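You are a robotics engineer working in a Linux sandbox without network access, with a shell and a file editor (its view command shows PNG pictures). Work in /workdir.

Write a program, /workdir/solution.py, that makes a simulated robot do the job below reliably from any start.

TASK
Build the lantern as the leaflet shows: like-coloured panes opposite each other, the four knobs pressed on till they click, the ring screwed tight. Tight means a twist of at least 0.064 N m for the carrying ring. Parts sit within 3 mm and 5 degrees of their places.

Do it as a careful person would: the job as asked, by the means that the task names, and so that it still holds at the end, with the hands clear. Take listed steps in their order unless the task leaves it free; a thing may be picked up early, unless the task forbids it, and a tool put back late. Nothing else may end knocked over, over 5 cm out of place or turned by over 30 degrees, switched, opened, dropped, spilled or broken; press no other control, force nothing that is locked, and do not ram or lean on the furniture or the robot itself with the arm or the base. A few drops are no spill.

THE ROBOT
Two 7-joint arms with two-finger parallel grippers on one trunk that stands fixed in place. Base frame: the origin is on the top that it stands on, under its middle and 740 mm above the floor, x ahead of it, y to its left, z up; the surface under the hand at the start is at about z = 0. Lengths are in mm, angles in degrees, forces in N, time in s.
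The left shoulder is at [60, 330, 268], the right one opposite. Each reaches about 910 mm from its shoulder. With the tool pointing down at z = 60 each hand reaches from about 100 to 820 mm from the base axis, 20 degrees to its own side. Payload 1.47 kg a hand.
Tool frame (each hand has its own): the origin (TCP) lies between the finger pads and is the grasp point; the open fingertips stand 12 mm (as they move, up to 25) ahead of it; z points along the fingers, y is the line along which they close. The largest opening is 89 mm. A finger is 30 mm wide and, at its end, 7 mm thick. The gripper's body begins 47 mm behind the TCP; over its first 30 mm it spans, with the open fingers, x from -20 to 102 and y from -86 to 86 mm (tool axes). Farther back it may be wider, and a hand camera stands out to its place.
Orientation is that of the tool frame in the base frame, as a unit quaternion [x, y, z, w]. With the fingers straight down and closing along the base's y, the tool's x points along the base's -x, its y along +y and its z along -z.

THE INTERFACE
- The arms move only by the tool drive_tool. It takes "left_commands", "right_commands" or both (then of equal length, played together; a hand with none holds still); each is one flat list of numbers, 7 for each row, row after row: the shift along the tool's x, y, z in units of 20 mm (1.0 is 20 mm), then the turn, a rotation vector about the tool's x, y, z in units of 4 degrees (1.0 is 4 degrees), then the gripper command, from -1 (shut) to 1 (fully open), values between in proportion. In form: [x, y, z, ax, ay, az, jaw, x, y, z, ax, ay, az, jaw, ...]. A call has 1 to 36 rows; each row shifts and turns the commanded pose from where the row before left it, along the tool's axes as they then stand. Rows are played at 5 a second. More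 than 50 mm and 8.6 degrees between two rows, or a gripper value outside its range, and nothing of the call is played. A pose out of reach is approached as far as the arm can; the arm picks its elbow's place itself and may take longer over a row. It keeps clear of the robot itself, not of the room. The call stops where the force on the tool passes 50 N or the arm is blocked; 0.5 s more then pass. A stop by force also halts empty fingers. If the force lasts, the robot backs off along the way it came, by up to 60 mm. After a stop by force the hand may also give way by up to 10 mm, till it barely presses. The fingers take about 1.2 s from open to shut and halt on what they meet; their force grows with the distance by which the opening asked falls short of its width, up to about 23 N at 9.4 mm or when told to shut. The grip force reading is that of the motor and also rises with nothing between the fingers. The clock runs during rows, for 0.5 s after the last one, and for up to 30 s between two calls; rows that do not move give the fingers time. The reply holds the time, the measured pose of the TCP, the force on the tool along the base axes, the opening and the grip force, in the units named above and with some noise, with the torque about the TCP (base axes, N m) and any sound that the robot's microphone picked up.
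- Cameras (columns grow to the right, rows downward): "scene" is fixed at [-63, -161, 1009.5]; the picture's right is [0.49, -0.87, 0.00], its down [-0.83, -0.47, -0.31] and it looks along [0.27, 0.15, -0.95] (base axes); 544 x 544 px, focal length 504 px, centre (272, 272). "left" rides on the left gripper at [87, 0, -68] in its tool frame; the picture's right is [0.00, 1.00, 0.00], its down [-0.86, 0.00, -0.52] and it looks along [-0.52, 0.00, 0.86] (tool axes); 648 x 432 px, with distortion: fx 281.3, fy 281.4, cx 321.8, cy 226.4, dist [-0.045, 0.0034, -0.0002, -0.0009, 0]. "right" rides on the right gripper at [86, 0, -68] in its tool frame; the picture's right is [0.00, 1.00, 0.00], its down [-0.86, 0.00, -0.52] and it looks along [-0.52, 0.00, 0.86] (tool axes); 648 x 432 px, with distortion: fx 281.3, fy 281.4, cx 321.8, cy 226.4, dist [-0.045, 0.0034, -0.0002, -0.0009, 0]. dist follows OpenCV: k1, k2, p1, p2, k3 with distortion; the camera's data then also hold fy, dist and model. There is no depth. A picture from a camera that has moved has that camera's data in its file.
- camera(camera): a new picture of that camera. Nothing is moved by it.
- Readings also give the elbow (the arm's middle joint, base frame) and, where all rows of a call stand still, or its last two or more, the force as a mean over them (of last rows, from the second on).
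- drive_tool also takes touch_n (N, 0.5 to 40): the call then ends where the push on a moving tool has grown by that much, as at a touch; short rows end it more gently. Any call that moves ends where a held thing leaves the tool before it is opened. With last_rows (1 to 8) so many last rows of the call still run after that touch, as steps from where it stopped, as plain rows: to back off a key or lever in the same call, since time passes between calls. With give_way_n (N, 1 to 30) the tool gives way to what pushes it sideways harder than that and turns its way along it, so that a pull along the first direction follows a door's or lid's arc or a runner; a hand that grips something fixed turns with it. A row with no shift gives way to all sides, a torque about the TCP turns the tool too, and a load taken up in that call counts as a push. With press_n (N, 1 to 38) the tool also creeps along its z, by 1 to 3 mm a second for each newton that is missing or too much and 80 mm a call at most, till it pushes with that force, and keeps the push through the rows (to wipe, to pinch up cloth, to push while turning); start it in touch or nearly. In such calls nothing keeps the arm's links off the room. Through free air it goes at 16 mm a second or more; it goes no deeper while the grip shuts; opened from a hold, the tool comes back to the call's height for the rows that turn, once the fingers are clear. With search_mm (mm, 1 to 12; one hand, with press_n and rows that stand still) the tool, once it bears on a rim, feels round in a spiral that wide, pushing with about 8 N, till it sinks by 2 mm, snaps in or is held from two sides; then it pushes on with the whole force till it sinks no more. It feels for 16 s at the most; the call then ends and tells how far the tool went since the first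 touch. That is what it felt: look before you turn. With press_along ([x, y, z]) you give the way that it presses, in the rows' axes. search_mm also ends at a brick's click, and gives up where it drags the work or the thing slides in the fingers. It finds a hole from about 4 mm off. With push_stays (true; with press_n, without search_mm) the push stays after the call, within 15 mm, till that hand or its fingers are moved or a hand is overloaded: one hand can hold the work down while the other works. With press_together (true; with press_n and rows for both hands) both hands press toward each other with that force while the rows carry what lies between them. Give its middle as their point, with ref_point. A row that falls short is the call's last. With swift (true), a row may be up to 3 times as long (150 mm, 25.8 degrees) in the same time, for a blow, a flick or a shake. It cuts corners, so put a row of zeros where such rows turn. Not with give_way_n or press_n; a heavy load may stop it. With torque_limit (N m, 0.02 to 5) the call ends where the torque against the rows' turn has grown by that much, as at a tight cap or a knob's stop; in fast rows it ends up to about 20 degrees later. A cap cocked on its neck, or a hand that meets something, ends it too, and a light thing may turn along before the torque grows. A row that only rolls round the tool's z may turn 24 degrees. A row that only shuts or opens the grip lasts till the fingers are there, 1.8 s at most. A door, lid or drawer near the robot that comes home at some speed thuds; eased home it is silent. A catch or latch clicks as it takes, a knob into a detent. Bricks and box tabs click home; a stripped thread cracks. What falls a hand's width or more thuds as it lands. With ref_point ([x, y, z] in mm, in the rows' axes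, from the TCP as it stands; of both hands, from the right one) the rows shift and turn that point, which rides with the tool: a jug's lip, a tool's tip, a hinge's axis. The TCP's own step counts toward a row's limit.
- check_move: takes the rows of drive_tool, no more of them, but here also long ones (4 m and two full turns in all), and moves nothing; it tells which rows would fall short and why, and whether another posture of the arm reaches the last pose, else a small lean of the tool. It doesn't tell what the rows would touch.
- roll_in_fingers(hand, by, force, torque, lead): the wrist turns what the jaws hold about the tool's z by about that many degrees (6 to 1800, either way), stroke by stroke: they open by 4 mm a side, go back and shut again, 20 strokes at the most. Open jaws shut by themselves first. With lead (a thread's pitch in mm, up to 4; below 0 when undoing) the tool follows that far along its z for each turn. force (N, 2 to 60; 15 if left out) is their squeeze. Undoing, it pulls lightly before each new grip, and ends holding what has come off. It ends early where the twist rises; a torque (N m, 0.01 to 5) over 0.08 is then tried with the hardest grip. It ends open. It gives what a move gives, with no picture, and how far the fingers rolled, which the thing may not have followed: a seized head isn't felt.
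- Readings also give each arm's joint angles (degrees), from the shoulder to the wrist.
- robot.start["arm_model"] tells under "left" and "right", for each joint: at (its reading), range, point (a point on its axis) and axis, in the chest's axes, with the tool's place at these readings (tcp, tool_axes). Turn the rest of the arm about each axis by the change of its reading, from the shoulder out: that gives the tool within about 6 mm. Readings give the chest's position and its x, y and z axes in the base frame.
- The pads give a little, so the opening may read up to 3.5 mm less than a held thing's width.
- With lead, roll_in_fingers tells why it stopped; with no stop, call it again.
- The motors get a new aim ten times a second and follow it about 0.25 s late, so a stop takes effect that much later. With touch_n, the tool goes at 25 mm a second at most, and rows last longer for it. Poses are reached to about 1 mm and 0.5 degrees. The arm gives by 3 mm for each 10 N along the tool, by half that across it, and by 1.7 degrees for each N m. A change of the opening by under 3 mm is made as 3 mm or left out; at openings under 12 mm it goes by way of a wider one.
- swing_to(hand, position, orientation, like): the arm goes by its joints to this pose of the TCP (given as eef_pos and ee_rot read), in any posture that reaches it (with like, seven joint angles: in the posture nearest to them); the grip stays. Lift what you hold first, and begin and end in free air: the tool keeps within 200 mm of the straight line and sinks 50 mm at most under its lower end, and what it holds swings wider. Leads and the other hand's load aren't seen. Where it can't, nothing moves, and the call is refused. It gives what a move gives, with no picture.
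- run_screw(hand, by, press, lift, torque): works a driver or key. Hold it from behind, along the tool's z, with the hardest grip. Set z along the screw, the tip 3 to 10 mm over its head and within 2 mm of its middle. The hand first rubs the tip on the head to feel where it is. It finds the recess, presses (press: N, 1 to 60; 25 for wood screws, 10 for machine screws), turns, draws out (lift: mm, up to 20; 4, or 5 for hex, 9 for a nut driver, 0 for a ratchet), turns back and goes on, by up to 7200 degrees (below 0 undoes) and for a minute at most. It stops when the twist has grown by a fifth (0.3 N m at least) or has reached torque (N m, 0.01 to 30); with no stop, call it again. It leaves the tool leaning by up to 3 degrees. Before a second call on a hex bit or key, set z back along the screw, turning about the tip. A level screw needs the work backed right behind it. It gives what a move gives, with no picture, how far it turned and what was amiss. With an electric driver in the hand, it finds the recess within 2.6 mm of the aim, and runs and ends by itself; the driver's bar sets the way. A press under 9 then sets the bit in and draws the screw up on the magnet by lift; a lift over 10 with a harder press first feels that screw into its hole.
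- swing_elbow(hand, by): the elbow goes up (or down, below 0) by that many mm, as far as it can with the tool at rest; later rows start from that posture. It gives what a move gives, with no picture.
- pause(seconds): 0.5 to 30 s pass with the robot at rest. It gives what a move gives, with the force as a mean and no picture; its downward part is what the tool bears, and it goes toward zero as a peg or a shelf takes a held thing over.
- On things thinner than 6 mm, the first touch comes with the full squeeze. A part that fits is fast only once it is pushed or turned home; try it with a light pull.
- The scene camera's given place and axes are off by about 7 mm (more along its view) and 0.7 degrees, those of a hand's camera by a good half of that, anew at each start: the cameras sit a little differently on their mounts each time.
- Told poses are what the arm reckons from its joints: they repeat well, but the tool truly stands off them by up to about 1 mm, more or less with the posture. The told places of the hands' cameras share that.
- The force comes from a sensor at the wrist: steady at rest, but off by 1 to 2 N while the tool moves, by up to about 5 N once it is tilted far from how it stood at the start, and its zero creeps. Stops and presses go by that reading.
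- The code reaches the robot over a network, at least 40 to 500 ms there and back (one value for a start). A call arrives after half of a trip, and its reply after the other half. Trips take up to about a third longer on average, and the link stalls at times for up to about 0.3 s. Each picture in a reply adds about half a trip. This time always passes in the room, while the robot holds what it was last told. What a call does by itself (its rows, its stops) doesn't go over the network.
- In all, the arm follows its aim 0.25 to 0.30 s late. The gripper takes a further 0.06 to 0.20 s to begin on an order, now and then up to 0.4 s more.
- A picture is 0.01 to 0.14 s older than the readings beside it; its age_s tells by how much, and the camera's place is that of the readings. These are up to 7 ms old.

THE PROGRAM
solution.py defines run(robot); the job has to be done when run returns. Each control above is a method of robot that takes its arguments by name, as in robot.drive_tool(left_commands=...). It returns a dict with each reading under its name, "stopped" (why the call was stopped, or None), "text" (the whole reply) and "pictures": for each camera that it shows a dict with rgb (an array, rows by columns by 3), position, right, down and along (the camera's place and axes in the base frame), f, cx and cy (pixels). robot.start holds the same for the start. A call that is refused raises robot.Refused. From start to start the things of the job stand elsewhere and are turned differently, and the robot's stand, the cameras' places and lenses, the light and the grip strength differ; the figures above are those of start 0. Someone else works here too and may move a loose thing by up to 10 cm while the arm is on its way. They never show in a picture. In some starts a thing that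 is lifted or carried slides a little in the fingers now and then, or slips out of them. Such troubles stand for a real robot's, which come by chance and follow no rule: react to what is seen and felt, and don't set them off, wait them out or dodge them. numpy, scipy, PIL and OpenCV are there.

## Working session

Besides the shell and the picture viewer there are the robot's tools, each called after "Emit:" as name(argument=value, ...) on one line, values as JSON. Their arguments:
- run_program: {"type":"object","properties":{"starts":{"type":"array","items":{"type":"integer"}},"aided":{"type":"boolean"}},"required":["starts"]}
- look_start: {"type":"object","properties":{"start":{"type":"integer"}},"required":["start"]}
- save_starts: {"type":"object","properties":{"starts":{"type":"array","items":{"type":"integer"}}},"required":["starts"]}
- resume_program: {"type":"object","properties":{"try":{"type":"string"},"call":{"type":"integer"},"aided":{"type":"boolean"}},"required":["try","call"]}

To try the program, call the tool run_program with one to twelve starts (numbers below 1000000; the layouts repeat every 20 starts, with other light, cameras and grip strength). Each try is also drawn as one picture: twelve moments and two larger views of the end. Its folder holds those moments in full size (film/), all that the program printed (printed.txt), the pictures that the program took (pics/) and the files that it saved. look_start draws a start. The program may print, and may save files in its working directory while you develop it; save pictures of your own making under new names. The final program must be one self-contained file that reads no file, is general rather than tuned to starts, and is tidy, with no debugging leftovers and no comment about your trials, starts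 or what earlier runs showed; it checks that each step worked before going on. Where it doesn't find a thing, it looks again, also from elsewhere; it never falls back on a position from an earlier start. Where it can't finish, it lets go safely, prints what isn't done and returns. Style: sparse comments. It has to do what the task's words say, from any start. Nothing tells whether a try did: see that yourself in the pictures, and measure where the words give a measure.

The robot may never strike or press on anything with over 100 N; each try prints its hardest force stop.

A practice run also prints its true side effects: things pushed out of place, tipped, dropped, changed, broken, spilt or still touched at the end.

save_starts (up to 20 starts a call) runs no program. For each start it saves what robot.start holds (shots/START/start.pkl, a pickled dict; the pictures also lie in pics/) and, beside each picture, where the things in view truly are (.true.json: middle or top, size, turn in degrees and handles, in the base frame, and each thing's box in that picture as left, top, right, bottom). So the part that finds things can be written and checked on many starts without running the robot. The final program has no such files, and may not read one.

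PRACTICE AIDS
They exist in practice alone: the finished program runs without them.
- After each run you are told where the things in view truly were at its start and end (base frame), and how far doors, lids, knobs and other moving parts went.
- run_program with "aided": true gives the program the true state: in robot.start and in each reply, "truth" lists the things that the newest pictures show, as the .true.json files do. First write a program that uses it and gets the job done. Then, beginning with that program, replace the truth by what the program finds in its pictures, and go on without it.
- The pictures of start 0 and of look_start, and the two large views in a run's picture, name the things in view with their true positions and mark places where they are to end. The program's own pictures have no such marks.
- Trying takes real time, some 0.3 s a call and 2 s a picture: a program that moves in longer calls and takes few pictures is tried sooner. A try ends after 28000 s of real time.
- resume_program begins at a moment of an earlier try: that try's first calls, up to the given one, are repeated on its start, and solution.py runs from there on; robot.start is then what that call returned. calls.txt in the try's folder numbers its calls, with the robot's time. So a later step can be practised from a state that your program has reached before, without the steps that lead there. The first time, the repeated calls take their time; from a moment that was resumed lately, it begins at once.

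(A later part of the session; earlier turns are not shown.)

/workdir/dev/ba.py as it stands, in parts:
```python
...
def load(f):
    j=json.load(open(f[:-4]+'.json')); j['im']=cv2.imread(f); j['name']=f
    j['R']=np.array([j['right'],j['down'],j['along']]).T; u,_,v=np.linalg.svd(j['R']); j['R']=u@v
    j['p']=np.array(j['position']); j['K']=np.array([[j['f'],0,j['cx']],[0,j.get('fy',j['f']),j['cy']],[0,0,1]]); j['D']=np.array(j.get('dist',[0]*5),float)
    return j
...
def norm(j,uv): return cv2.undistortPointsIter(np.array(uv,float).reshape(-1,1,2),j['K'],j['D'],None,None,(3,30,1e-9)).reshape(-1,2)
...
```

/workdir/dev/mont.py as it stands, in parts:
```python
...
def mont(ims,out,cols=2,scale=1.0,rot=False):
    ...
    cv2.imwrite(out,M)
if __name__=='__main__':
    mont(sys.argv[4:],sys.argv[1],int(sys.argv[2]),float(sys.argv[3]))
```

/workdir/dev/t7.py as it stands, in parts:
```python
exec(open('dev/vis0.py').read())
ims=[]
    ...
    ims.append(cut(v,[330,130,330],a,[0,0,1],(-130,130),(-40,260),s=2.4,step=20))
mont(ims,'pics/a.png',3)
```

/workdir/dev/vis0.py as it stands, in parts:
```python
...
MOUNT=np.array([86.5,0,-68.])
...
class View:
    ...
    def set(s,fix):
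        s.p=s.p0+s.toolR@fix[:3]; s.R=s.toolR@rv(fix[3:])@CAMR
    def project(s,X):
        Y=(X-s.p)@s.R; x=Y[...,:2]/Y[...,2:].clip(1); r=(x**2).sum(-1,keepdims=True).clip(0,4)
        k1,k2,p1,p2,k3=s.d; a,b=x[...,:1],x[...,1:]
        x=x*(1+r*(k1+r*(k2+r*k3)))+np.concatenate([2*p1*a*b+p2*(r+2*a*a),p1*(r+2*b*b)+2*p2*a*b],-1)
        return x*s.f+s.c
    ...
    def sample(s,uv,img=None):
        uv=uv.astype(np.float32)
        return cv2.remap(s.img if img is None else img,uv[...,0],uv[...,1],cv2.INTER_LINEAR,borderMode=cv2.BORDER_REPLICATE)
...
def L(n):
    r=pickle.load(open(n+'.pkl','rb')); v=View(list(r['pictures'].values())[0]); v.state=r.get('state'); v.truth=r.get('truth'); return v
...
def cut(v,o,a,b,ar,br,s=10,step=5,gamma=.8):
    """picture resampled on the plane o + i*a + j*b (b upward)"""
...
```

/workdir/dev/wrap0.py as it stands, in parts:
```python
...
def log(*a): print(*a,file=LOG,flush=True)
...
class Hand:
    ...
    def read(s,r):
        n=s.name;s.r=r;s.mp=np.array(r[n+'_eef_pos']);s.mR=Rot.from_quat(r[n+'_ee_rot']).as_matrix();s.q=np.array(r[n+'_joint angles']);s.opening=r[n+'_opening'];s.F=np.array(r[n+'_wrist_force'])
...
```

Emit:
resume_program(try="010_start12", call=216, aided=true)

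```text
start 12: the program ran to its end; ended at 442 s after 71 calls; force stops 0; side effects: none; picture: runs/011_start12/film.png
truly, at the start (base frame, mm): lantern plinth middle [296.0, 64.0, 34.0], turned -170.0 degrees; copper oil burner middle [417.0, 97.0, 28.0], turned -3.0 degrees; grooved post middle [401.0, 416.0, 78.0], turned -90.0 degrees; red jali pane middle [371.0, -67.0, 63.0], turned 0.0 degrees; grooved post middle [401.0, 366.0, 78.0], turned -90.0 degrees; green jali pane middle [371.0, -167.0, 63.0], turned 0.0 degrees; grooved post middle [401.0, 316.0, 78.0], turned -90.0 degrees; red jali pane middle [371.0, -117.0, 63.0], turned 0.0 degrees; grooved post middle [401.0, 266.0, 78.0], turned -90.0 degrees; green jali pane middle [371.0, -217.0, 63.0], turned 0.0 degrees; domed lantern roof middle [281.0, 346.0, 53.0], turned -90.0 degrees; acorn knob middle [442.0, -258.0, 20.0], turned -160.0 degrees; acorn knob middle [225.0, -61.0, 20.0], turned -153.0 degrees; acorn knob middle [380.0, -259.0, 20.0], turned -118.0 degrees; carrying ring middle [457.0, -133.0, 14.0], turned 40.0 degrees; lantern set board middle [331.0, 96.0, 16.0], turned -90.0 degrees
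truly, at the end (base frame, mm): lantern plinth middle [300.0, 70.0, 34.0], turned -180.0 degrees; grooved post middle [257.0, 113.0, 96.0], turned -90.0 degrees; red jali pane middle [301.0, 113.0, 97.0], turned 0.0 degrees; grooved post middle [343.0, 113.0, 96.0], turned -90.0 degrees; grooved post middle [257.0, 27.0, 96.0], turned -90.0 degrees; red jali pane middle [300.0, 27.0, 97.0], turned 0.0 degrees; grooved post middle [343.0, 27.0, 96.0], turned -90.0 degrees; green jali pane middle [257.0, 70.0, 97.0], turned 90.0 degrees; domed lantern roof middle [300.0, 70.0, 178.0], turned -90.0 degrees; acorn knob middle [192.0, -257.0, 13.0], turned 169.0 degrees; acorn knob middle [343.0, 113.0, 163.0], turned -145.0 degrees; acorn knob middle [257.0, 27.0, 161.0], turned -101.0 degrees; acorn knob middle [380.0, -259.0, 20.0], turned -118.0 degrees; carrying ring middle [327.0, -15.0, 18.0], turned 53.0 degrees; lantern set board middle [331.0, 96.0, 16.0], turned -90.0 degrees; jali lantern leaflet middle [578.0, 221.0, 133.0], turned -87.0 degrees
```

```bash
cd /workdir; cat > dev/lg.sh <<'E'
cut -c1-330 $1/log.txt | sed 's/the commanded pose now[^"]*//; s/the force on the tool changed by as much as was asked/touch/' | grep -v '^snap' | sed 's/ T \[[^]]*\]//'
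E
bash dev/lg.sh runs/011_start12 | grep -v 'T acorn knob .\(192\|380\)'
```

```text
317.6 left swing [ -15.  -39.    0.  134.    0.   85. -105.] [329.9 399.4 329.8] [-0.1 -0.6 -0.2] F [-0.7  0.1  0.3] op 44.8 0.1 []
320.6 right swing [ 52.  -3.  -0. 117.   0.  66. -38.] [343.   27.7 250.1] [0.  0.7 0.1] F [-0.1  0.   0.2] op 30.7 0.0 []
324.0 right go [343.1  27.2 182.6] [0.1 0.2 0.6] F [-0.2  0.1  0.2] op 30.7 0.0 []
325.4 right grip [343.1  27.2 182.6] [0.1 0.2 0.6] F [0.  0.  0.3] op 15.5 27.6 []
327.6 right go [342.8  27.2 212.1] [-0.2  0.2  0.1] F [-0.4  0.1  0.1] op 15.5 28.5 []
328.8 right go [342.9  26.8 272.5] [-0.1 -0.2  0.5] F [-0.1  0.1  0.1] op 15.5 28.0 []
329.6 left swing [ -15.  -39.    0.  134.    0.   85. -105.] [330.  399.4 329.7] [ 0.  -0.6 -0.3] F [-0.7  0.   0.3] op 44.8 0.0 []
331.4 right go [342.4 113.3 270.6] [-0.6  0.3  0.6] F [-0.2 -0.1  0.4] op 15.5 27.8 []
332.8 right go [343.2 113.2 205.7] [0.2 0.2 0.7] F [ 0.3 -0.1  0.2] op 15.5 27.9 []
338.6 right go [343.3 113.3 182.4] [0.3 0.3 7.4] F [ 0.2 -0.3  1.1] op 15.5 27.4 ["stopped in row 26 (right hand): touch; "]
340.0 right grip [343.3 113.3 182.3] [ 0.   0.  -0.1] F [ 0.1 -0.1  0.4] op 30.7 0.0 []
341.0 right go [342.8 112.7 232. ] [-0.5 -0.6 -0.4] F [ 0.  -0.2 -0.2] op 30.7 0.0 []
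342.6 right grip [342.8 112.8 232.6] [-0.5 -0.5  0.2] F [ 0.  -0.1  0.2] op 0.0 23.1 []
350.1 right go [343.3 113.3 199.9] [0.3 0.3 4.9] F [ 0.1 -0.4  1. ] op 0.0 21.6 ["stopped in row 35 (right hand): touch; "]
355.5 right go [344.2 115.9 198.5] [ 0.9  2.6 10.6] F [-0.9 -0.9 16.5] op 0.0 22.0 []
356.5 right go [342.7 112.7 267.7] [-0.6 -0.6 -0.2] F [0.  0.  0.5] op 0.0 22.7 []
   T acorn knob [343.0, 113.0, 163.0] -145.0 0
358.0 right grip [342.4 113.  268.2] [-0.9 -0.3  0.3] F [0.1 0.  0.3] op 30.7 0.1 []
360.4 right swing [ 29. -72.   0. 158.   0.  93. -61.] [ 192.  -256.7  259.8] [ 0.   0.3 -0.2] F [0.  0.5 0.4] op 30.7 0.1 []
362.7 right go [ 193.5 -255.4   81.2] [ 1.5  1.6 21.2] F [0.4 0.3 0.2] op 30.7 0.0 []
363.7 right go [ 194.3 -255.1   77.5] [ 2.3  1.9 44.5] F [0.5 0.1 0.4] op 30.7 0.0 []
365.1 right grip [ 194.3 -255.1   77.5] [ 2.3  1.9 44.5] F [ 0.5 -0.2  0.3] op 0.0 22.8 []
366.3 right go [ 194.9 -254.9  107.9] [ 2.9  2.1 44.9] F [ 0.4 -0.1  0. ] op 0.0 22.8 []
368.1 right go [ 195.9 -253.7  307.8] [ 3.9  3.3 44.8] F [0.5 0.2 0.2] op 0.0 22.7 []
370.8 right swing [ 66.   1.  -0. 108.   0.  70. -69.] [257.2 113.7 270.2] [0.2 0.7 0.2] F [0.1 0.  0.2] op 0.0 23.0 []
372.2 right go [257.1 112.6 205. ] [ 0.1 -0.4  0. ] F [0.3 0.1 0.2] op 0.0 22.4 []
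377.9 right go [256.8 113.2 182.4] [-0.2  0.2  7.4] F [-0.4 -0.3  1. ] op 0.0 22.4 ["stopped in row 25 (right hand): touch; "]
382.5 right press [259.1 117.9 182. ] [ 2.3  4.7 -0.4] F [-2.1 -4.6 25.8] op 0.0 22.2 []
384.8 right grip [258.7 117.  182.5] [-0.4 -0.9  0.5] F [-0.1  0.   0.4] op 30.7 0.0 []
386.0 right go [258.  114.3 255.5] [ -1.1  -3.6 -16.5] F [ 0.1 -0.2  0.2] op 30.7 0.1 []
   T acorn knob [343.0, 113.0, 163.0] -145.0 0
   T acorn knob [257.0, 27.0, 161.0] -101.0 0
389.9 right swing [ 30.  -5.  -0. 126.   0.  59.  79.] [ 441.9 -114.7  209.1] [ 0.6 -0.4  0.4] F [0.2 0.  0.3] op 30.7 0.1 []
391.3 right go [ 441.4 -114.2   69.7] [0.1 0.1 1. ] F [0.4 0.3 0.2] op 30.7 0.0 []
392.9 right go [ 441.3 -114.1   56.8] [ 0.   0.2 18.1] F [ 0.1 -0.1  0.9] op 30.7 0.2 ["stopped in row 5 (right hand): touch; "]
394.4 right grip [ 441.2 -114.1   56.8] [-0.1  0.   0. ] F [-0.1  0.   0.3] op 0.0 22.7 []
395.8 right go [ 440.9 -114.3   97.2] [-0.4 -0.2  0.4] F [0.1 0.  0.4] op 0.0 22.6 []
   T carrying ring [458.0, -134.0, 14.0] 43.0 117
400.1 right go [340.1 -44.6  90. ] [0.1 0.4 0. ] F [0.2 0.  0.6] op 0.0 22.7 []
402.6 right go [340.2 -44.9  68.9] [ 0.2  0.1 33.9] F [-0.1  0.5  1.5] op 0.0 23.2 ["stopped in row 9 (right hand): touch; "]
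404.0 right grip [340.  -44.7  69.2] [-0.2  0.2  0.3] F [0.3 0.1 1.5] op 45.9 0.0 []
404.8 right go [339.5 -44.6 108.6] [-0.7  0.3 -0.3] F [-0.4  0.2  0.7] op 45.9 0.0 []
   T carrying ring [458.0, -134.0, 14.0] 43.0 117
406.4 right go [ 458.9 -127.2   80.2] [0.9 0.8 0.2] F [0.  0.1 0.5] op 45.9 0.0 []
409.3 right go [ 458.6 -127.    37.4] [0.6 1.  0.2] F [-0.1 -0.1  0.2] op 45.9 0.0 []
410.7 right grip [ 458.9 -127.1   37.6] [0.9 0.9 0.4] F [ 0.6 -0.5  0.4] op 18.9 28.1 []
411.9 right go [ 457.8 -127.    67.4] [-0.2  1.   0.2] F [ 0.   0.4 -0.2] op 18.9 27.7 []
   T carrying ring [461.0, -135.0, 42.0] 20.0 104
413.1 right go [ 458.4 -187.    67.5] [0.4 1.  0.3] F [ 0.5 -0.1 -0.5] op 18.9 27.8 []
414.9 right go [ 458.  -186.7  287.5] [0.  1.3 0.3] F [ 0.1  0.1 -0.8] op 18.9 27.9 []
418.2 right swing [  34.  -15.   -2.  159.  122.   79. -150.] [300.6  50.8 305.3] [ 0.1  0.4 -0.6] F [1.1 1.4 2.3] op 18.9 28.6 []
419.8 right go [300.4  50.4 252. ] [-0.1 -0.   0.1] F [1.2 1.2 2.6] op 18.9 28.1 []
   T carrying ring [304.0, 76.0, 249.0] 33.0 155
424.5 left swing [  5. -49.  -2. 152.  38.  78.  85.] [299.7 175.9 305.7] [-0.3  0.2  0.5] F [-0.6  0.1  0.6] op 44.8 0.0 []
428.8 right go [300.4  49.9 234.1] [-0.1 -0.5  0.2] F [1.  1.3 2.5] op 18.9 27.8 []
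430.3 right grip [300.4  49.9 234. ] [-0.1 -0.5  0.1] F [1.3 1.4 3. ] op 50.7 0.0 ['heard: thud']
431.3 right go [300.2  50.4 303.9] [-0.3 -0.   0. ] F [1.1 1.1 2.6] op 50.7 0.0 []
   T carrying ring [327.0, -15.0, 18.0] 53.0 99
436.0 left swing [ -15.  -39.    0.  134.    0.   85. -105.] [330.7 400.1 329.8] [ 0.7  0.1 -0.2] F [-0.7  0.   0.3] op 44.8 0.1 []
437.2 right grip [300.5  49.6 304. ] [ 0.  -0.8  0.1] F [1.2 1.3 2.7] op 20.7 0.0 []
442.2 right swing [ 59.  -2.   0. 103.   0.  79.  59.] [300.7  70.5 330.2] [0.2 0.5 0.2] F [0.2 0.  0.3] op 20.7 0.0 []
```

```bash
cd /workdir; cat > dev/t8.py <<'E'
exec(open('dev/vis0.py').read())
g=lambda n:L('runs/'+n).rgb[:,:,::-1]
ims=[g('010_start12/k0_held')[130:430,174:474],g('010_start12/k0_over')[130:430,174:474],g('010_start12/k0_overL')[60:360,174:474],g('010_start12/k0_pressed')[130:430,174:474],
g('011_start12/k3_loose')[100:400,174:474],g('011_start12/k3_over2')[130:430,174:474],g('011_start12/r_held2')[130:430,174:474],g('011_start12/r_over')[130:430,174:474]]
mont(ims,'pics/a.png',4,1.6)
v=L('runs/011_start12/r_loose');v.set(np.array([-4.05,2.28,3.71,.13,.04,.13]))
mont([cut(v,[327,-15,18],[1,0,0],[0,1,0],(-35,35),(-35,35),s=6,step=10),v.rgb[:,:,::-1]],'pics/b.png',2)
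E
python dev/t8.py
```

```text
(no output)
```

View /workdir/pics/a.png

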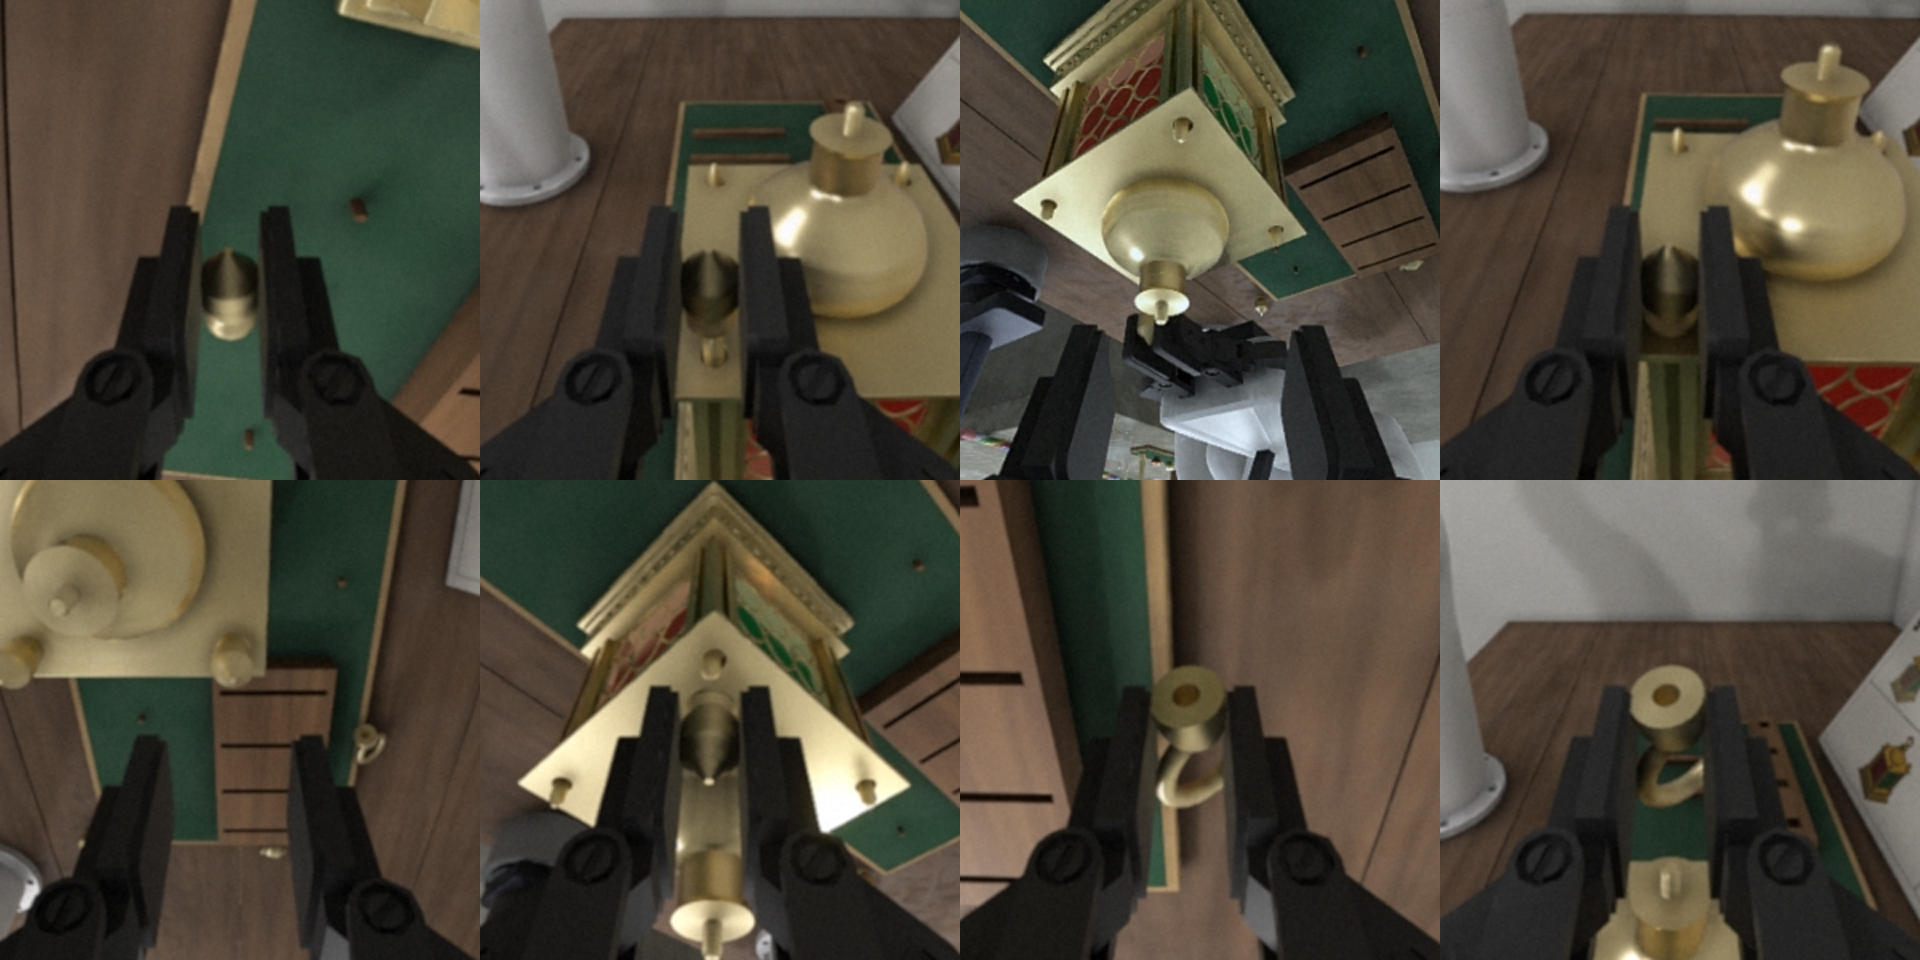

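View /workdir/pics/b.png

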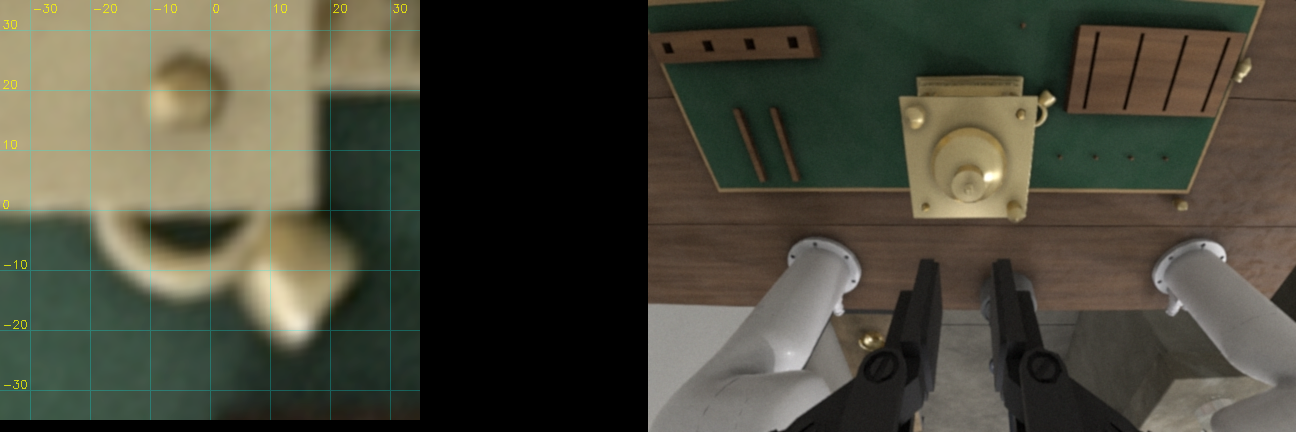

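```bash
cd /workdir
cat > dev/t9.py <<'E'
exec(open('dev/vis0.py').read())
import glob
D=sorted(glob.glob('runs/00[78]_*'))
for d in D:
    o=[]
    for n in('s2','s3'):
        v=L(d+'/'+n);T=[t for t in v.truth if 'pane' in t['name'] or 'post' in t['name']]
        I=np.log(v.img+4.)
        f=np.dstack([I[...,0]-I[...,1],I[...,2]-I[...,1],I[...,1]])
        g=np.mgrid[100:140:2,-100:100:2].reshape(2,-1).T;X=np.c_[g+[0,v.p[1]],0*g[:,0]]
        tab=np.median(v.sample(v.project(X)[None],f)[0],0)
        m=f[...,0]<tab[0]-.65;felt=np.median(f[m],0)
        m=(np.abs(f[...,0]-tab[0]+.3)<.1)&(f[...,2]>tab[2]+.6)&(f[...,1]>tab[1]);wh=np.median(f[m],0)
        o+=[tab,felt-tab,wh-tab]
    print(d[-2:],*o)
E
python dev/t9.py
```

```text
20 [ 0.23 -0.21  4.14] [-0.66 -0.09 -0.18] [-0.21  0.2   0.75] [ 0.19 -0.21  4.2 ] [-0.67 -0.08 -0.15] [-0.2   0.17  0.79]
21 [ 0.15 -0.15  4.35] [-0.66 -0.09 -0.31] [-0.2   0.19  0.8 ] [ 0.18 -0.16  4.34] [-0.66 -0.07 -0.13] [-0.2   0.2   0.77]
22 [ 0.09 -0.21  4.76] [-0.66 -0.15 -1.39] [nan nan nan] [ 0.2  -0.19  4.12] [-0.67 -0.08 -0.14] [-0.22  0.19  0.83]
23 [ 0.2  -0.18  4.16] [-0.67 -0.08 -0.2 ] [-0.2   0.2   0.81] [ 0.06 -0.19  5.02] [-0.79 -0.72 -0.96] [nan nan nan]
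24 [ 0.2  -0.17  4.2 ] [-0.66 -0.08 -0.19] [-0.2   0.2   0.81] [ 0.14 -0.15  4.39] [-0.66 -0.07 -0.19] [-0.2   0.2   0.77]
25 [ 0.21 -0.17  4.1 ] [-0.67 -0.1  -0.22] [-0.21  0.16  0.73] [ 0.09 -0.12  4.18] [-0.67 -0.08 -0.14] [-0.22  0.18  0.82]
26 [ 0.19 -0.18  4.31] [-0.66 -0.08 -0.17] [-0.2   0.2   0.78] [ 0.19 -0.18  4.22] [-0.66 -0.07 -0.06] [-0.21  0.21  0.78]
27 [ 0.16 -0.14  4.21] [-0.67 -0.08 -0.24] [-0.2   0.19  0.82] [ 0.2  -0.16  4.25] [-0.66 -0.07 -0.11] [-0.2  0.2  0.8]
28 [ 0.19 -0.15  4.02] [-0.67 -0.09 -0.18] [-0.2   0.18  0.85] [ 0.19 -0.17  4.17] [-0.67 -0.09 -0.15] [-0.22  0.19  0.79]
29 [ 0.19 -0.21  4.14] [-0.67 -0.09 -0.18] [-0.22  0.19  0.69] [ 0.17 -0.16  4.25] [-0.66 -0.09 -0.14] [-0.22  0.19  0.8 ]
30 [ 0.25 -0.21  4.15] [-0.67 -0.09 -0.18] [-0.2   0.2   0.87] [ 0.2  -0.19  4.29] [-0.66 -0.07 -0.15] [-0.2   0.21  0.8 ]
31 [ 0.23 -0.2   4.16] [-0.67 -0.08 -0.24] [-0.2   0.19  0.79] [ 0.21 -0.19  4.3 ] [-0.66 -0.07 -0.1 ] [-0.21  0.21  0.76]
32 [ 0.2  -0.18  4.15] [-0.67 -0.09 -0.28] [-0.2   0.18  0.76] [ 0.2  -0.19  4.47] [-0.66 -0.07 -0.23] [-0.2   0.2   0.77]
34 [ 0.21 -0.21  4.15] [-0.66 -0.09 -0.15] [-0.23  0.2   0.79] [ 0.19 -0.19  4.13] [-0.67 -0.09 -0.14] [-0.22  0.2   0.78]
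35 [ 0.22 -0.15  4.27] [-0.67 -0.09 -0.16] [-0.21  0.18  0.73] [ 0.13 -0.1   4.15] [-0.67 -0.08 -0.15] [-0.22  0.18  0.82]
36 [ 0.04 -0.19  5.44] [nan nan nan] [nan nan nan] [ 0.19 -0.2   4.32] [-0.66 -0.08 -0.2 ] [-0.22  0.19  0.72]
38 [ 0.17 -0.17  4.61] [-0.65 -0.1  -0.21] [-0.2   0.19  0.8 ] [ 0.19 -0.19  4.21] [-0.67 -0.08 -0.16] [-0.21  0.21  0.79]
39 [ 0.23 -0.2   4.32] [-0.66 -0.08 -0.17] [-0.2   0.2   0.87] [ 0.17 -0.17  4.24] [-0.67 -0.07 -0.11] [-0.2   0.2   0.77]
numpy/_core/fromnumeric.py:3860: RuntimeWarning: Mean of empty slice.
  return _methods._mean(a, axis=axis, dtype=dtype,
numpy/_core/_methods.py:136: RuntimeWarning: invalid value encountered in divide
  ret = um.true_divide(
```

```bash
cd /workdir; cat > dev/t9.py <<'E'
exec(open('dev/vis0.py').read())
import glob
def feat(v):
    I=np.log(v.img+4.);f=np.dstack([I[...,0]-I[...,1],I[...,2]-I[...,1],I[...,1]])
    m=(f[...,0]<-.33)&(f[...,2]>3.3);return f-np.median(f[m],0)+[-.52,-.28,0]
rows=[]
for n,key,k in(('007_start20/c0_0','knob',0),('007_start25/c1_0','knob',0),('007_start28/c4_0','carrying',0),('007_start28/c5_0','burner',0),('009_start12/k1','knob',0),('009_start12/k2','knob',0),('009_start12/k4','carrying',0),('007_start26/c4_0','burner',0)):
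    try:v=L('runs/'+n)
    except: continue
    T=[t for t in v.truth if key in t['name']];T.sort(key=lambda t:np.linalg.norm(v.project(np.array(t['centre']))-[322,226]))
    u=v.project(np.array(T[0]['centre'])).astype(int);f=feat(v);h=45
    c=lambda im:cv2.resize(im[u[1]-h:u[1]+h,u[0]-h:u[0]+h],(235,235),interpolation=cv2.INTER_CUBIC)
    cm=lambda x,lo,hi:cv2.applyColorMap(np.clip((x-lo)/(hi-lo)*255,0,255).astype(np.uint8),cv2.COLORMAP_JET)
    rows.append([c(v.rgb[:,:,::-1].copy()),c(cm(f[...,0],-.2,.4)),c(cm(f[...,1],-.8,0)),c(cm(f[...,2],-.5,1.5))])
mont([r[i] for i in range(4) for r in rows],'pics/a.png',len(rows))
E
python dev/t9.py
```

```text
(no output)
```

View /workdir/pics/a.png

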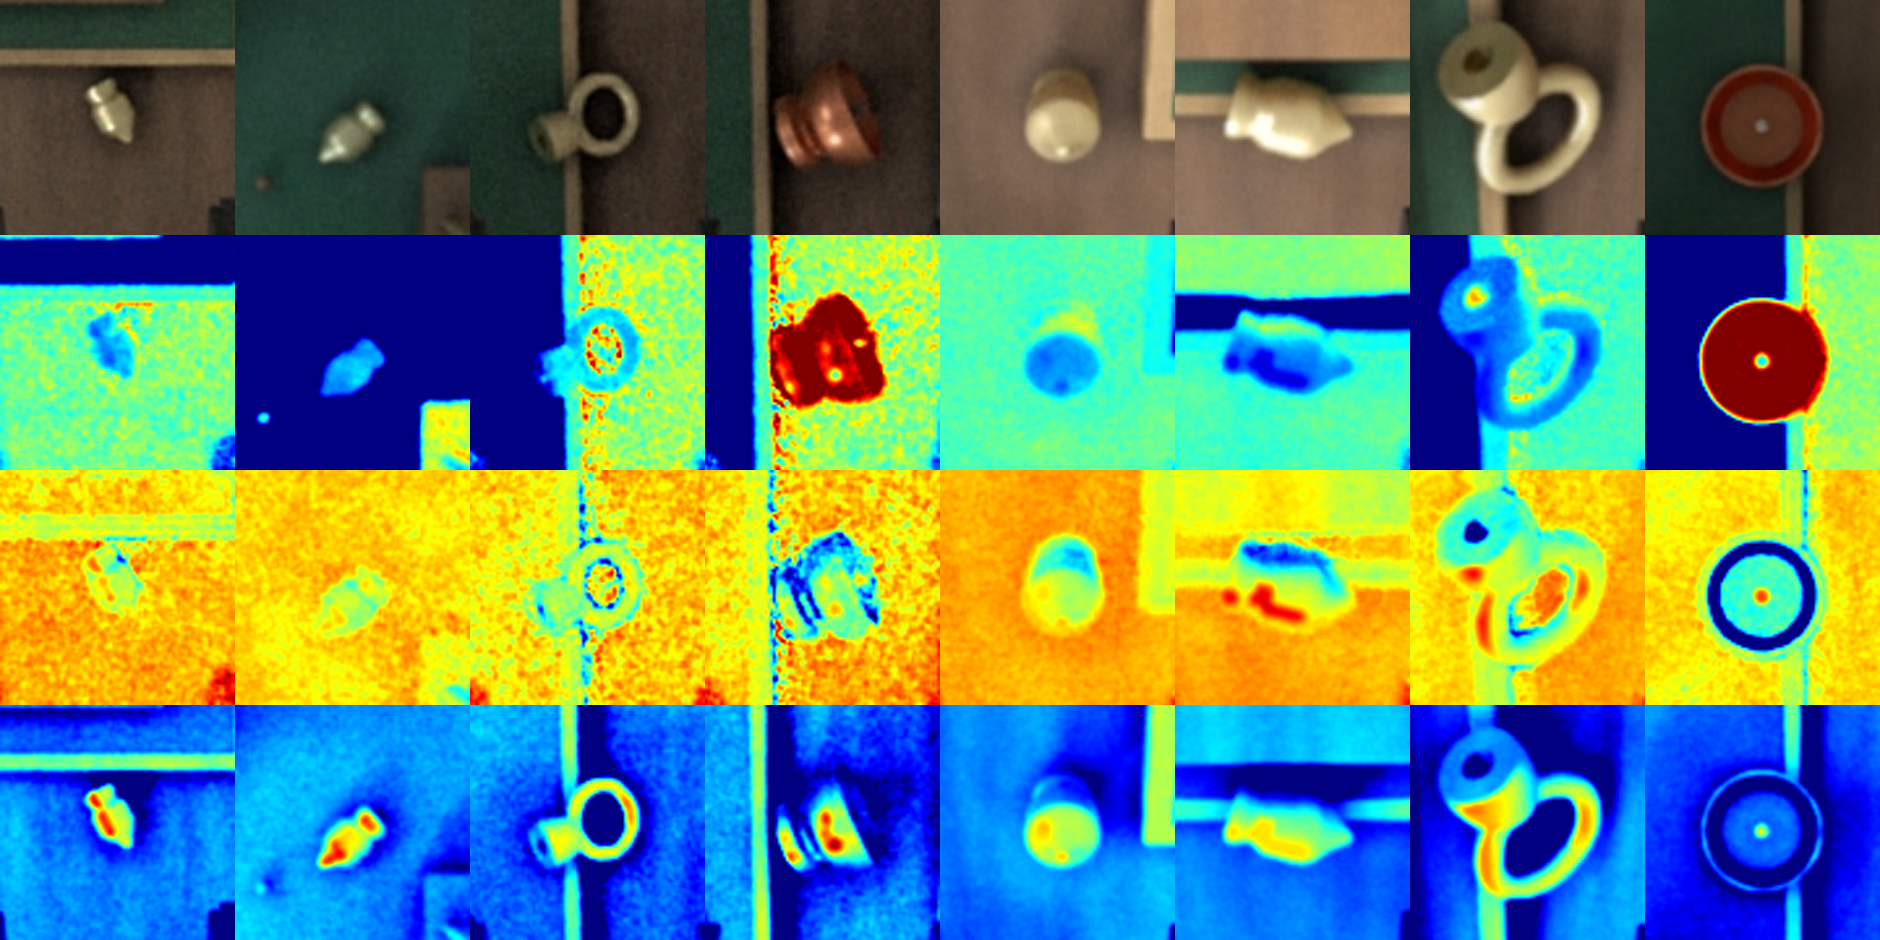

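```bash
cd /workdir; cat > dev/t10.py <<'E'
exec(open('dev/vis0.py').read())
import glob
for D in(['006_start12','009_start12','010_start12','011_start12'],['007_start20'],['007_start25'],['008_start31']):
  for h in('left','right'):
    A=[];b=[];ang=[]
    for d in D:
        for f in sorted(glob.glob('runs/%s/*.pkl'%d)):
            r=pickle.load(open(f,'rb'))
            if h not in r['pictures']: continue
            v=L(f[:-4]);p=np.array(v.state[h+'_eef_pos']);R=Rot.from_quat(v.state[h+'_ee_rot']).as_matrix()
            A.append(np.c_[v.toolR,np.eye(3)]);b.append(v.toolp-p);ang.append(np.degrees(Rot.from_matrix(R.T@v.toolR).as_rotvec()))
    if len(A)<2: continue
    A=np.vstack(A);b=np.hstack(b);x=np.linalg.solve(A.T@A+np.diag([.3]*3+[.01]*3),A.T@b);r=(b-A@x).reshape(-1,3)
    print(D[0],h,len(r),x,'res',r.std(0),np.abs(r).max(0),'ang',np.mean(ang,0),np.std(ang,0))
r=pickle.load(open('runs/007_start20/s0.pkl','rb'));print({k:v for k,v in r['pictures']['right'].items() if k!='rgb'},r['state'],r['text'])
st=pickle.load(open('shots/0/start.pkl','rb'));print(st['arm_model']['left'])
E
python dev/t10.py
```

```text
006_start12 left 35 [ 0.13 -0.2   0.27  0.62  0.58  0.27] res [0.17 0.18 0.18] [0.34 0.35 0.72] ang [0.03 0.03 0.08] [0.05 0.05 0.05]
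006_start12 right 44 [ 0.08 -0.1   0.21  1.35 -0.74  0.48] res [0.21 0.21 0.32] [0.59 0.47 0.88] ang [0.01 0.07 0.07] [0.06 0.05 0.05]
007_start20 left 4 [-0.01  0.01 -0.01 -0.4   0.51  0.17] res [0.16 0.15 0.16] [0.22 0.22 0.25] ang [-0.13  0.04 -0.01] [0.02 0.15 0.03]
007_start20 right 6 [-0.02  0.03  0.08  0.96  1.01 -2.47] res [0.22 0.4  0.23] [0.45 0.65 0.35] ang [0.08 0.13 0.03] [0.07 0.1  0.05]
007_start25 left 5 [ 0.03  0.01  0.02 -0.39 -1.1   0.07] res [0.22 0.31 0.07] [0.42 0.43 0.12] ang [-0.07 -0.03  0.1 ] [0.04 0.09 0.05]
007_start25 right 5 [ 0.03 -0.05 -0.01 -1.59  0.64  0.55] res [0.24 0.26 0.22] [0.31 0.41 0.37] ang [0.   0.1  0.08] [0.08 0.16 0.09]
008_start31 left 3 [-0.02  0.01 -0.01 -0.57  0.61  0.05] res [0.23 0.32 0.2 ] [0.32 0.43 0.24] ang [-0.07  0.06  0.04] [0.05 0.07 0.05]
008_start31 right 7 [0.05 0.03 0.01 0.97 1.49 0.36] res [0.24 0.21 0.23] [0.41 0.36 0.41] ang [ 0.04  0.04 -0.02] [0.07 0.06 0.03]
{'position': array([ 331.1, -328.9,  346.9]), 'right': array([ 1.,  0., -0.]), 'down': array([ 0., -1., -0.]), 'along': array([-0.,  0., -1.]), 'f': 281.3, 'cx': 321.8, 'cy': 226.4, 'fy': 281.4, 'dist': array([-0.04,  0.  , -0.  , -0.  ,  0.  ]), 'model': 'radial', 'age_s': 0.045} {'stopped': None, 'time': 3.0, 'left_eef_pos': [356.2, 161.7, 328.0], 'left_ee_rot': [0.0, 1.0, 0.001, 0.0], 'left_wrist_force': [0.1, 0.0, 0.1], 'left_ft_torque': [-0.01, 0.02, 0.0], 'left_opening': 88.9, 'left_finger_force': 0.0, 'left_joint angles': [61.7, -30.2, -24.4, 125.7, -12.1, 82.4, -138.2], 'left_elbow': [28.9, 433.1, 544.9], 'right_eef_pos': [329.4, -368.5, 246.4], 'right_ee_rot': [0.682, 0.681, 0.189, -0.19], 'right_wrist_force': [0.0, 0.1, -0.1], 'right_ft_torque': [-0.02, 0.0, 0.0], 'right_opening': 88.9, 'right_finger_force': 0.0, 'right_joint angles': [-27.5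, -29.8, -3.0, 143.6, 25.3, 83.6, -126.6], 'right_elbow': [-29.8, -286.1, 548.0], 'chest position': [0.0, 0.0, 268.1], 'chest axes': [[1.0, 0.0, 0.0], [0.0, 1.0, 0.0], [0.0, 0.0, 1.0]], 'truth': [{'name': 'lantern plinth', 'centre': [205.0, 35.0, 34.0], 'size': [128.0, 128.0, 43.0], 'yaw': -179.0, 'tilt': 0, 'foot_top_z': [12.0, 55.0]}, {'name': 'copper oil burner', 'centre': [431.0, 267.0, 19.0], 'size': [42.0, 42.0, 32.0], 'yaw': -70.0, 'tilt': 75, 'foot_top_z': [-14.0, 51.0]}, {'name': 'grooved post', 'centre': [351.0, 416.0, 78.0], 'size': [14.0, 14.0, 124.0], 'yaw': -90.0, 'tilt': 0, 'foot_top_z': [16.0, 140.0]}, {'name': 'red jali pane', 'centre': [321.0, -67.0, 63.0], 'size': [78.0, 3.0, 93.0], 'yaw': 0.0, 'tilt': 2, 'foot_top_z': [16.0, 109.0]}, {'name': 'grooved post', 'centre': [351.0, 366.0, 78.0], 'size': [14.0, 14.0, 124.0], 'yaw': -90.0, 'tilt': 0, 'foot_top_z': [16.0, 140.0]}, {'name': 'green jali pane', 'centre': [321.0, -167.0, 63.0], 'size': [78.0, 3.0, 93.0], 'yaw': 0.0, 'tilt': 2, 'foot_top_z': [16.0, 109.0]}, {'name': 'grooved post', 'centre': [351.0, 316.0, 78.0], 'size': [14.0, 14.0, 124.0], 'yaw': -90.0, 'tilt': 0, 'foot_top_z': [16.0, 140.0]}, {'name': 'red jali pane', 'centre': [321.0, -117.0, 63.0], 'size': [78.0, 3.0, 93.0], 'yaw': 0.0, 'tilt': 2, 'foot_top_z': [16.0, 109.0]}, {'name': 'grooved post', 'centre': [351.0, 266.0, 78.0], 'size': [14.0, 14.0, 124.0], 'yaw': -90.0, 'tilt': 0, 'foot_top_z': [16.0, 140.0]}, {'name': 'green jali pane', 'centre': [321.0, -217.0, 63.0], 'size': [78.0, 3.0, 93.0], 'yaw': 0.0, 'tilt': 2, 'foot_top_z': [16.0, 109.0]}, {'name': 'domed lantern roof', 'centre': [231.0, 346.0, 53.0], 'size': [112.0, 112.0, 65.0], 'yaw': -90.0, 'tilt': 0, 'foot_top_z': [20.0, 85.0]}, {'name': 'acorn knob', 'centre': [411.0, -235.0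, 10.0], 'size': [16.0, 16.0, 26.0], 'yaw': -8.0, 'tilt': 137, 'foot_top_z': [-6.0, 26.0]}, {'name': 'acorn knob', 'centre': [143.0, -276.0, 8.0], 'size': [16.0, 16.0, 26.0], 'yaw': -167.0, 'tilt': 87, 'foot_top_z': [-4.0, 20.0]}, {'name': 'acorn knob', 'centre': [238.0, -132.0, 20.0], 'size': [16.0, 16.0, 26.0], 'yaw': -138.0, 'tilt': 87, 'foot_top_z': [10.0, 30.0]}, {'name': 'acorn knob', 'centre': [345.0, -284.0, 8.0], 'size': [16.0, 16.0, 26.0], 'yaw': 120.0, 'tilt': 87, 'foot_top_z': [0.0, 17.0]}, {'name': 'carrying ring', 'centre': [327.0, 167.0, 18.0], 'size': [36.0, 19.0, 48.0], 'yaw': -89.0, 'tilt': 99, 'foot_top_z': [5.0, 31.0]}]} taken
{'at': [61.09, -24.32, -23.55, 125.8, -9.82, 76.91, -138.27], 'range': [[-175.0, 175.0], [-116.0, 118.0], [-175.0, 175.0], [-3.0, 181.0], [-175.0, 175.0], [-95.0, 178.0], [-175.0, 175.0]], 'point': [[60.0, 330.0, 0.0], [60.0, 330.0, 0.0], [1.7, 435.6, 267.0], [41.2, 407.4, 286.9], [312.1, 184.0, 283.5], [312.1, 184.0, 283.5], [369.0, 133.6, 186.5]], 'axis': [[0.0, 0.0, -1.0], [0.8754, 0.4835, 0.0], [0.1991, -0.3605, -0.9113], [0.6263, 0.762, -0.1646], [-0.7277, 0.6472, 0.227], [0.6648, 0.747, 0.0015], [-0.0006, -0.0015, 1.0]], 'slides': [False, False, False, False, False, False, False], 'tcp': [369.1, 133.8, 36.7], 'tool_axes': [[-1.0, -0.001, -0.0006], [-0.001, 1.0, 0.0015], [0.0006, 0.0015, -1.0]]}
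```

```bash
cd /workdir; cat > dev/t11.py <<'E'
exec(open('dev/vis0.py').read())
def LL(n):
    v=L('runs/'+n);left='left' in pickle.load(open('runs/'+n+'.pkl','rb'))['pictures']
    v.p0=v.p0-([.62,.58,.27] if left else [1.35,-.74,.48]);v.toolp=v.p0-v.toolR@MOUNT
    v.set(np.array([-3.24,.11,5.89,.29,-.64,-.12] if left else [-4.05,2.28,3.71,.13,.04,.13]));return v
if __name__=='__main__':
  ims=[]
  v=LL('011_start12/r_held2');print(v.p);
  v=LL('009_start12/k2');print(v.p);ims.append(cut(v,[371,-242,0],[1,0,0],[0,1,0],(-60,90),(-40,60),s=6,step=10))
  v=LL('010_start12/k0_overL');print(v.p);ims.append(cut(v,[371,-42,0],[1,0,0],[0,0,1],(-70,80),(-10,90),s=6,step=10))
  v=LL('011_start12/r_over');print(v.p);ims.append(cut(v,[401,241,0],[1,0,0],[0,0,1],(-190,60),(-10,90),s=3.6,step=10))
  v=LL('006_start12/post0_pre');print(v.p);ims.append(cut(v,[401,241,0],[1,0,0],[0,0,1],(-70,80),(-10,90),s=6,step=10))
  mont(ims,'pics/a.png',2)
E
python dev/t11.py
```

```text
[460.12 -44.71 131.5 ]
[ 382.59 -176.71  154.19]
[419.12 209.78 304.84]
[303.12 -25.85 323.3 ]
[399.42 182.46 245.04]
```

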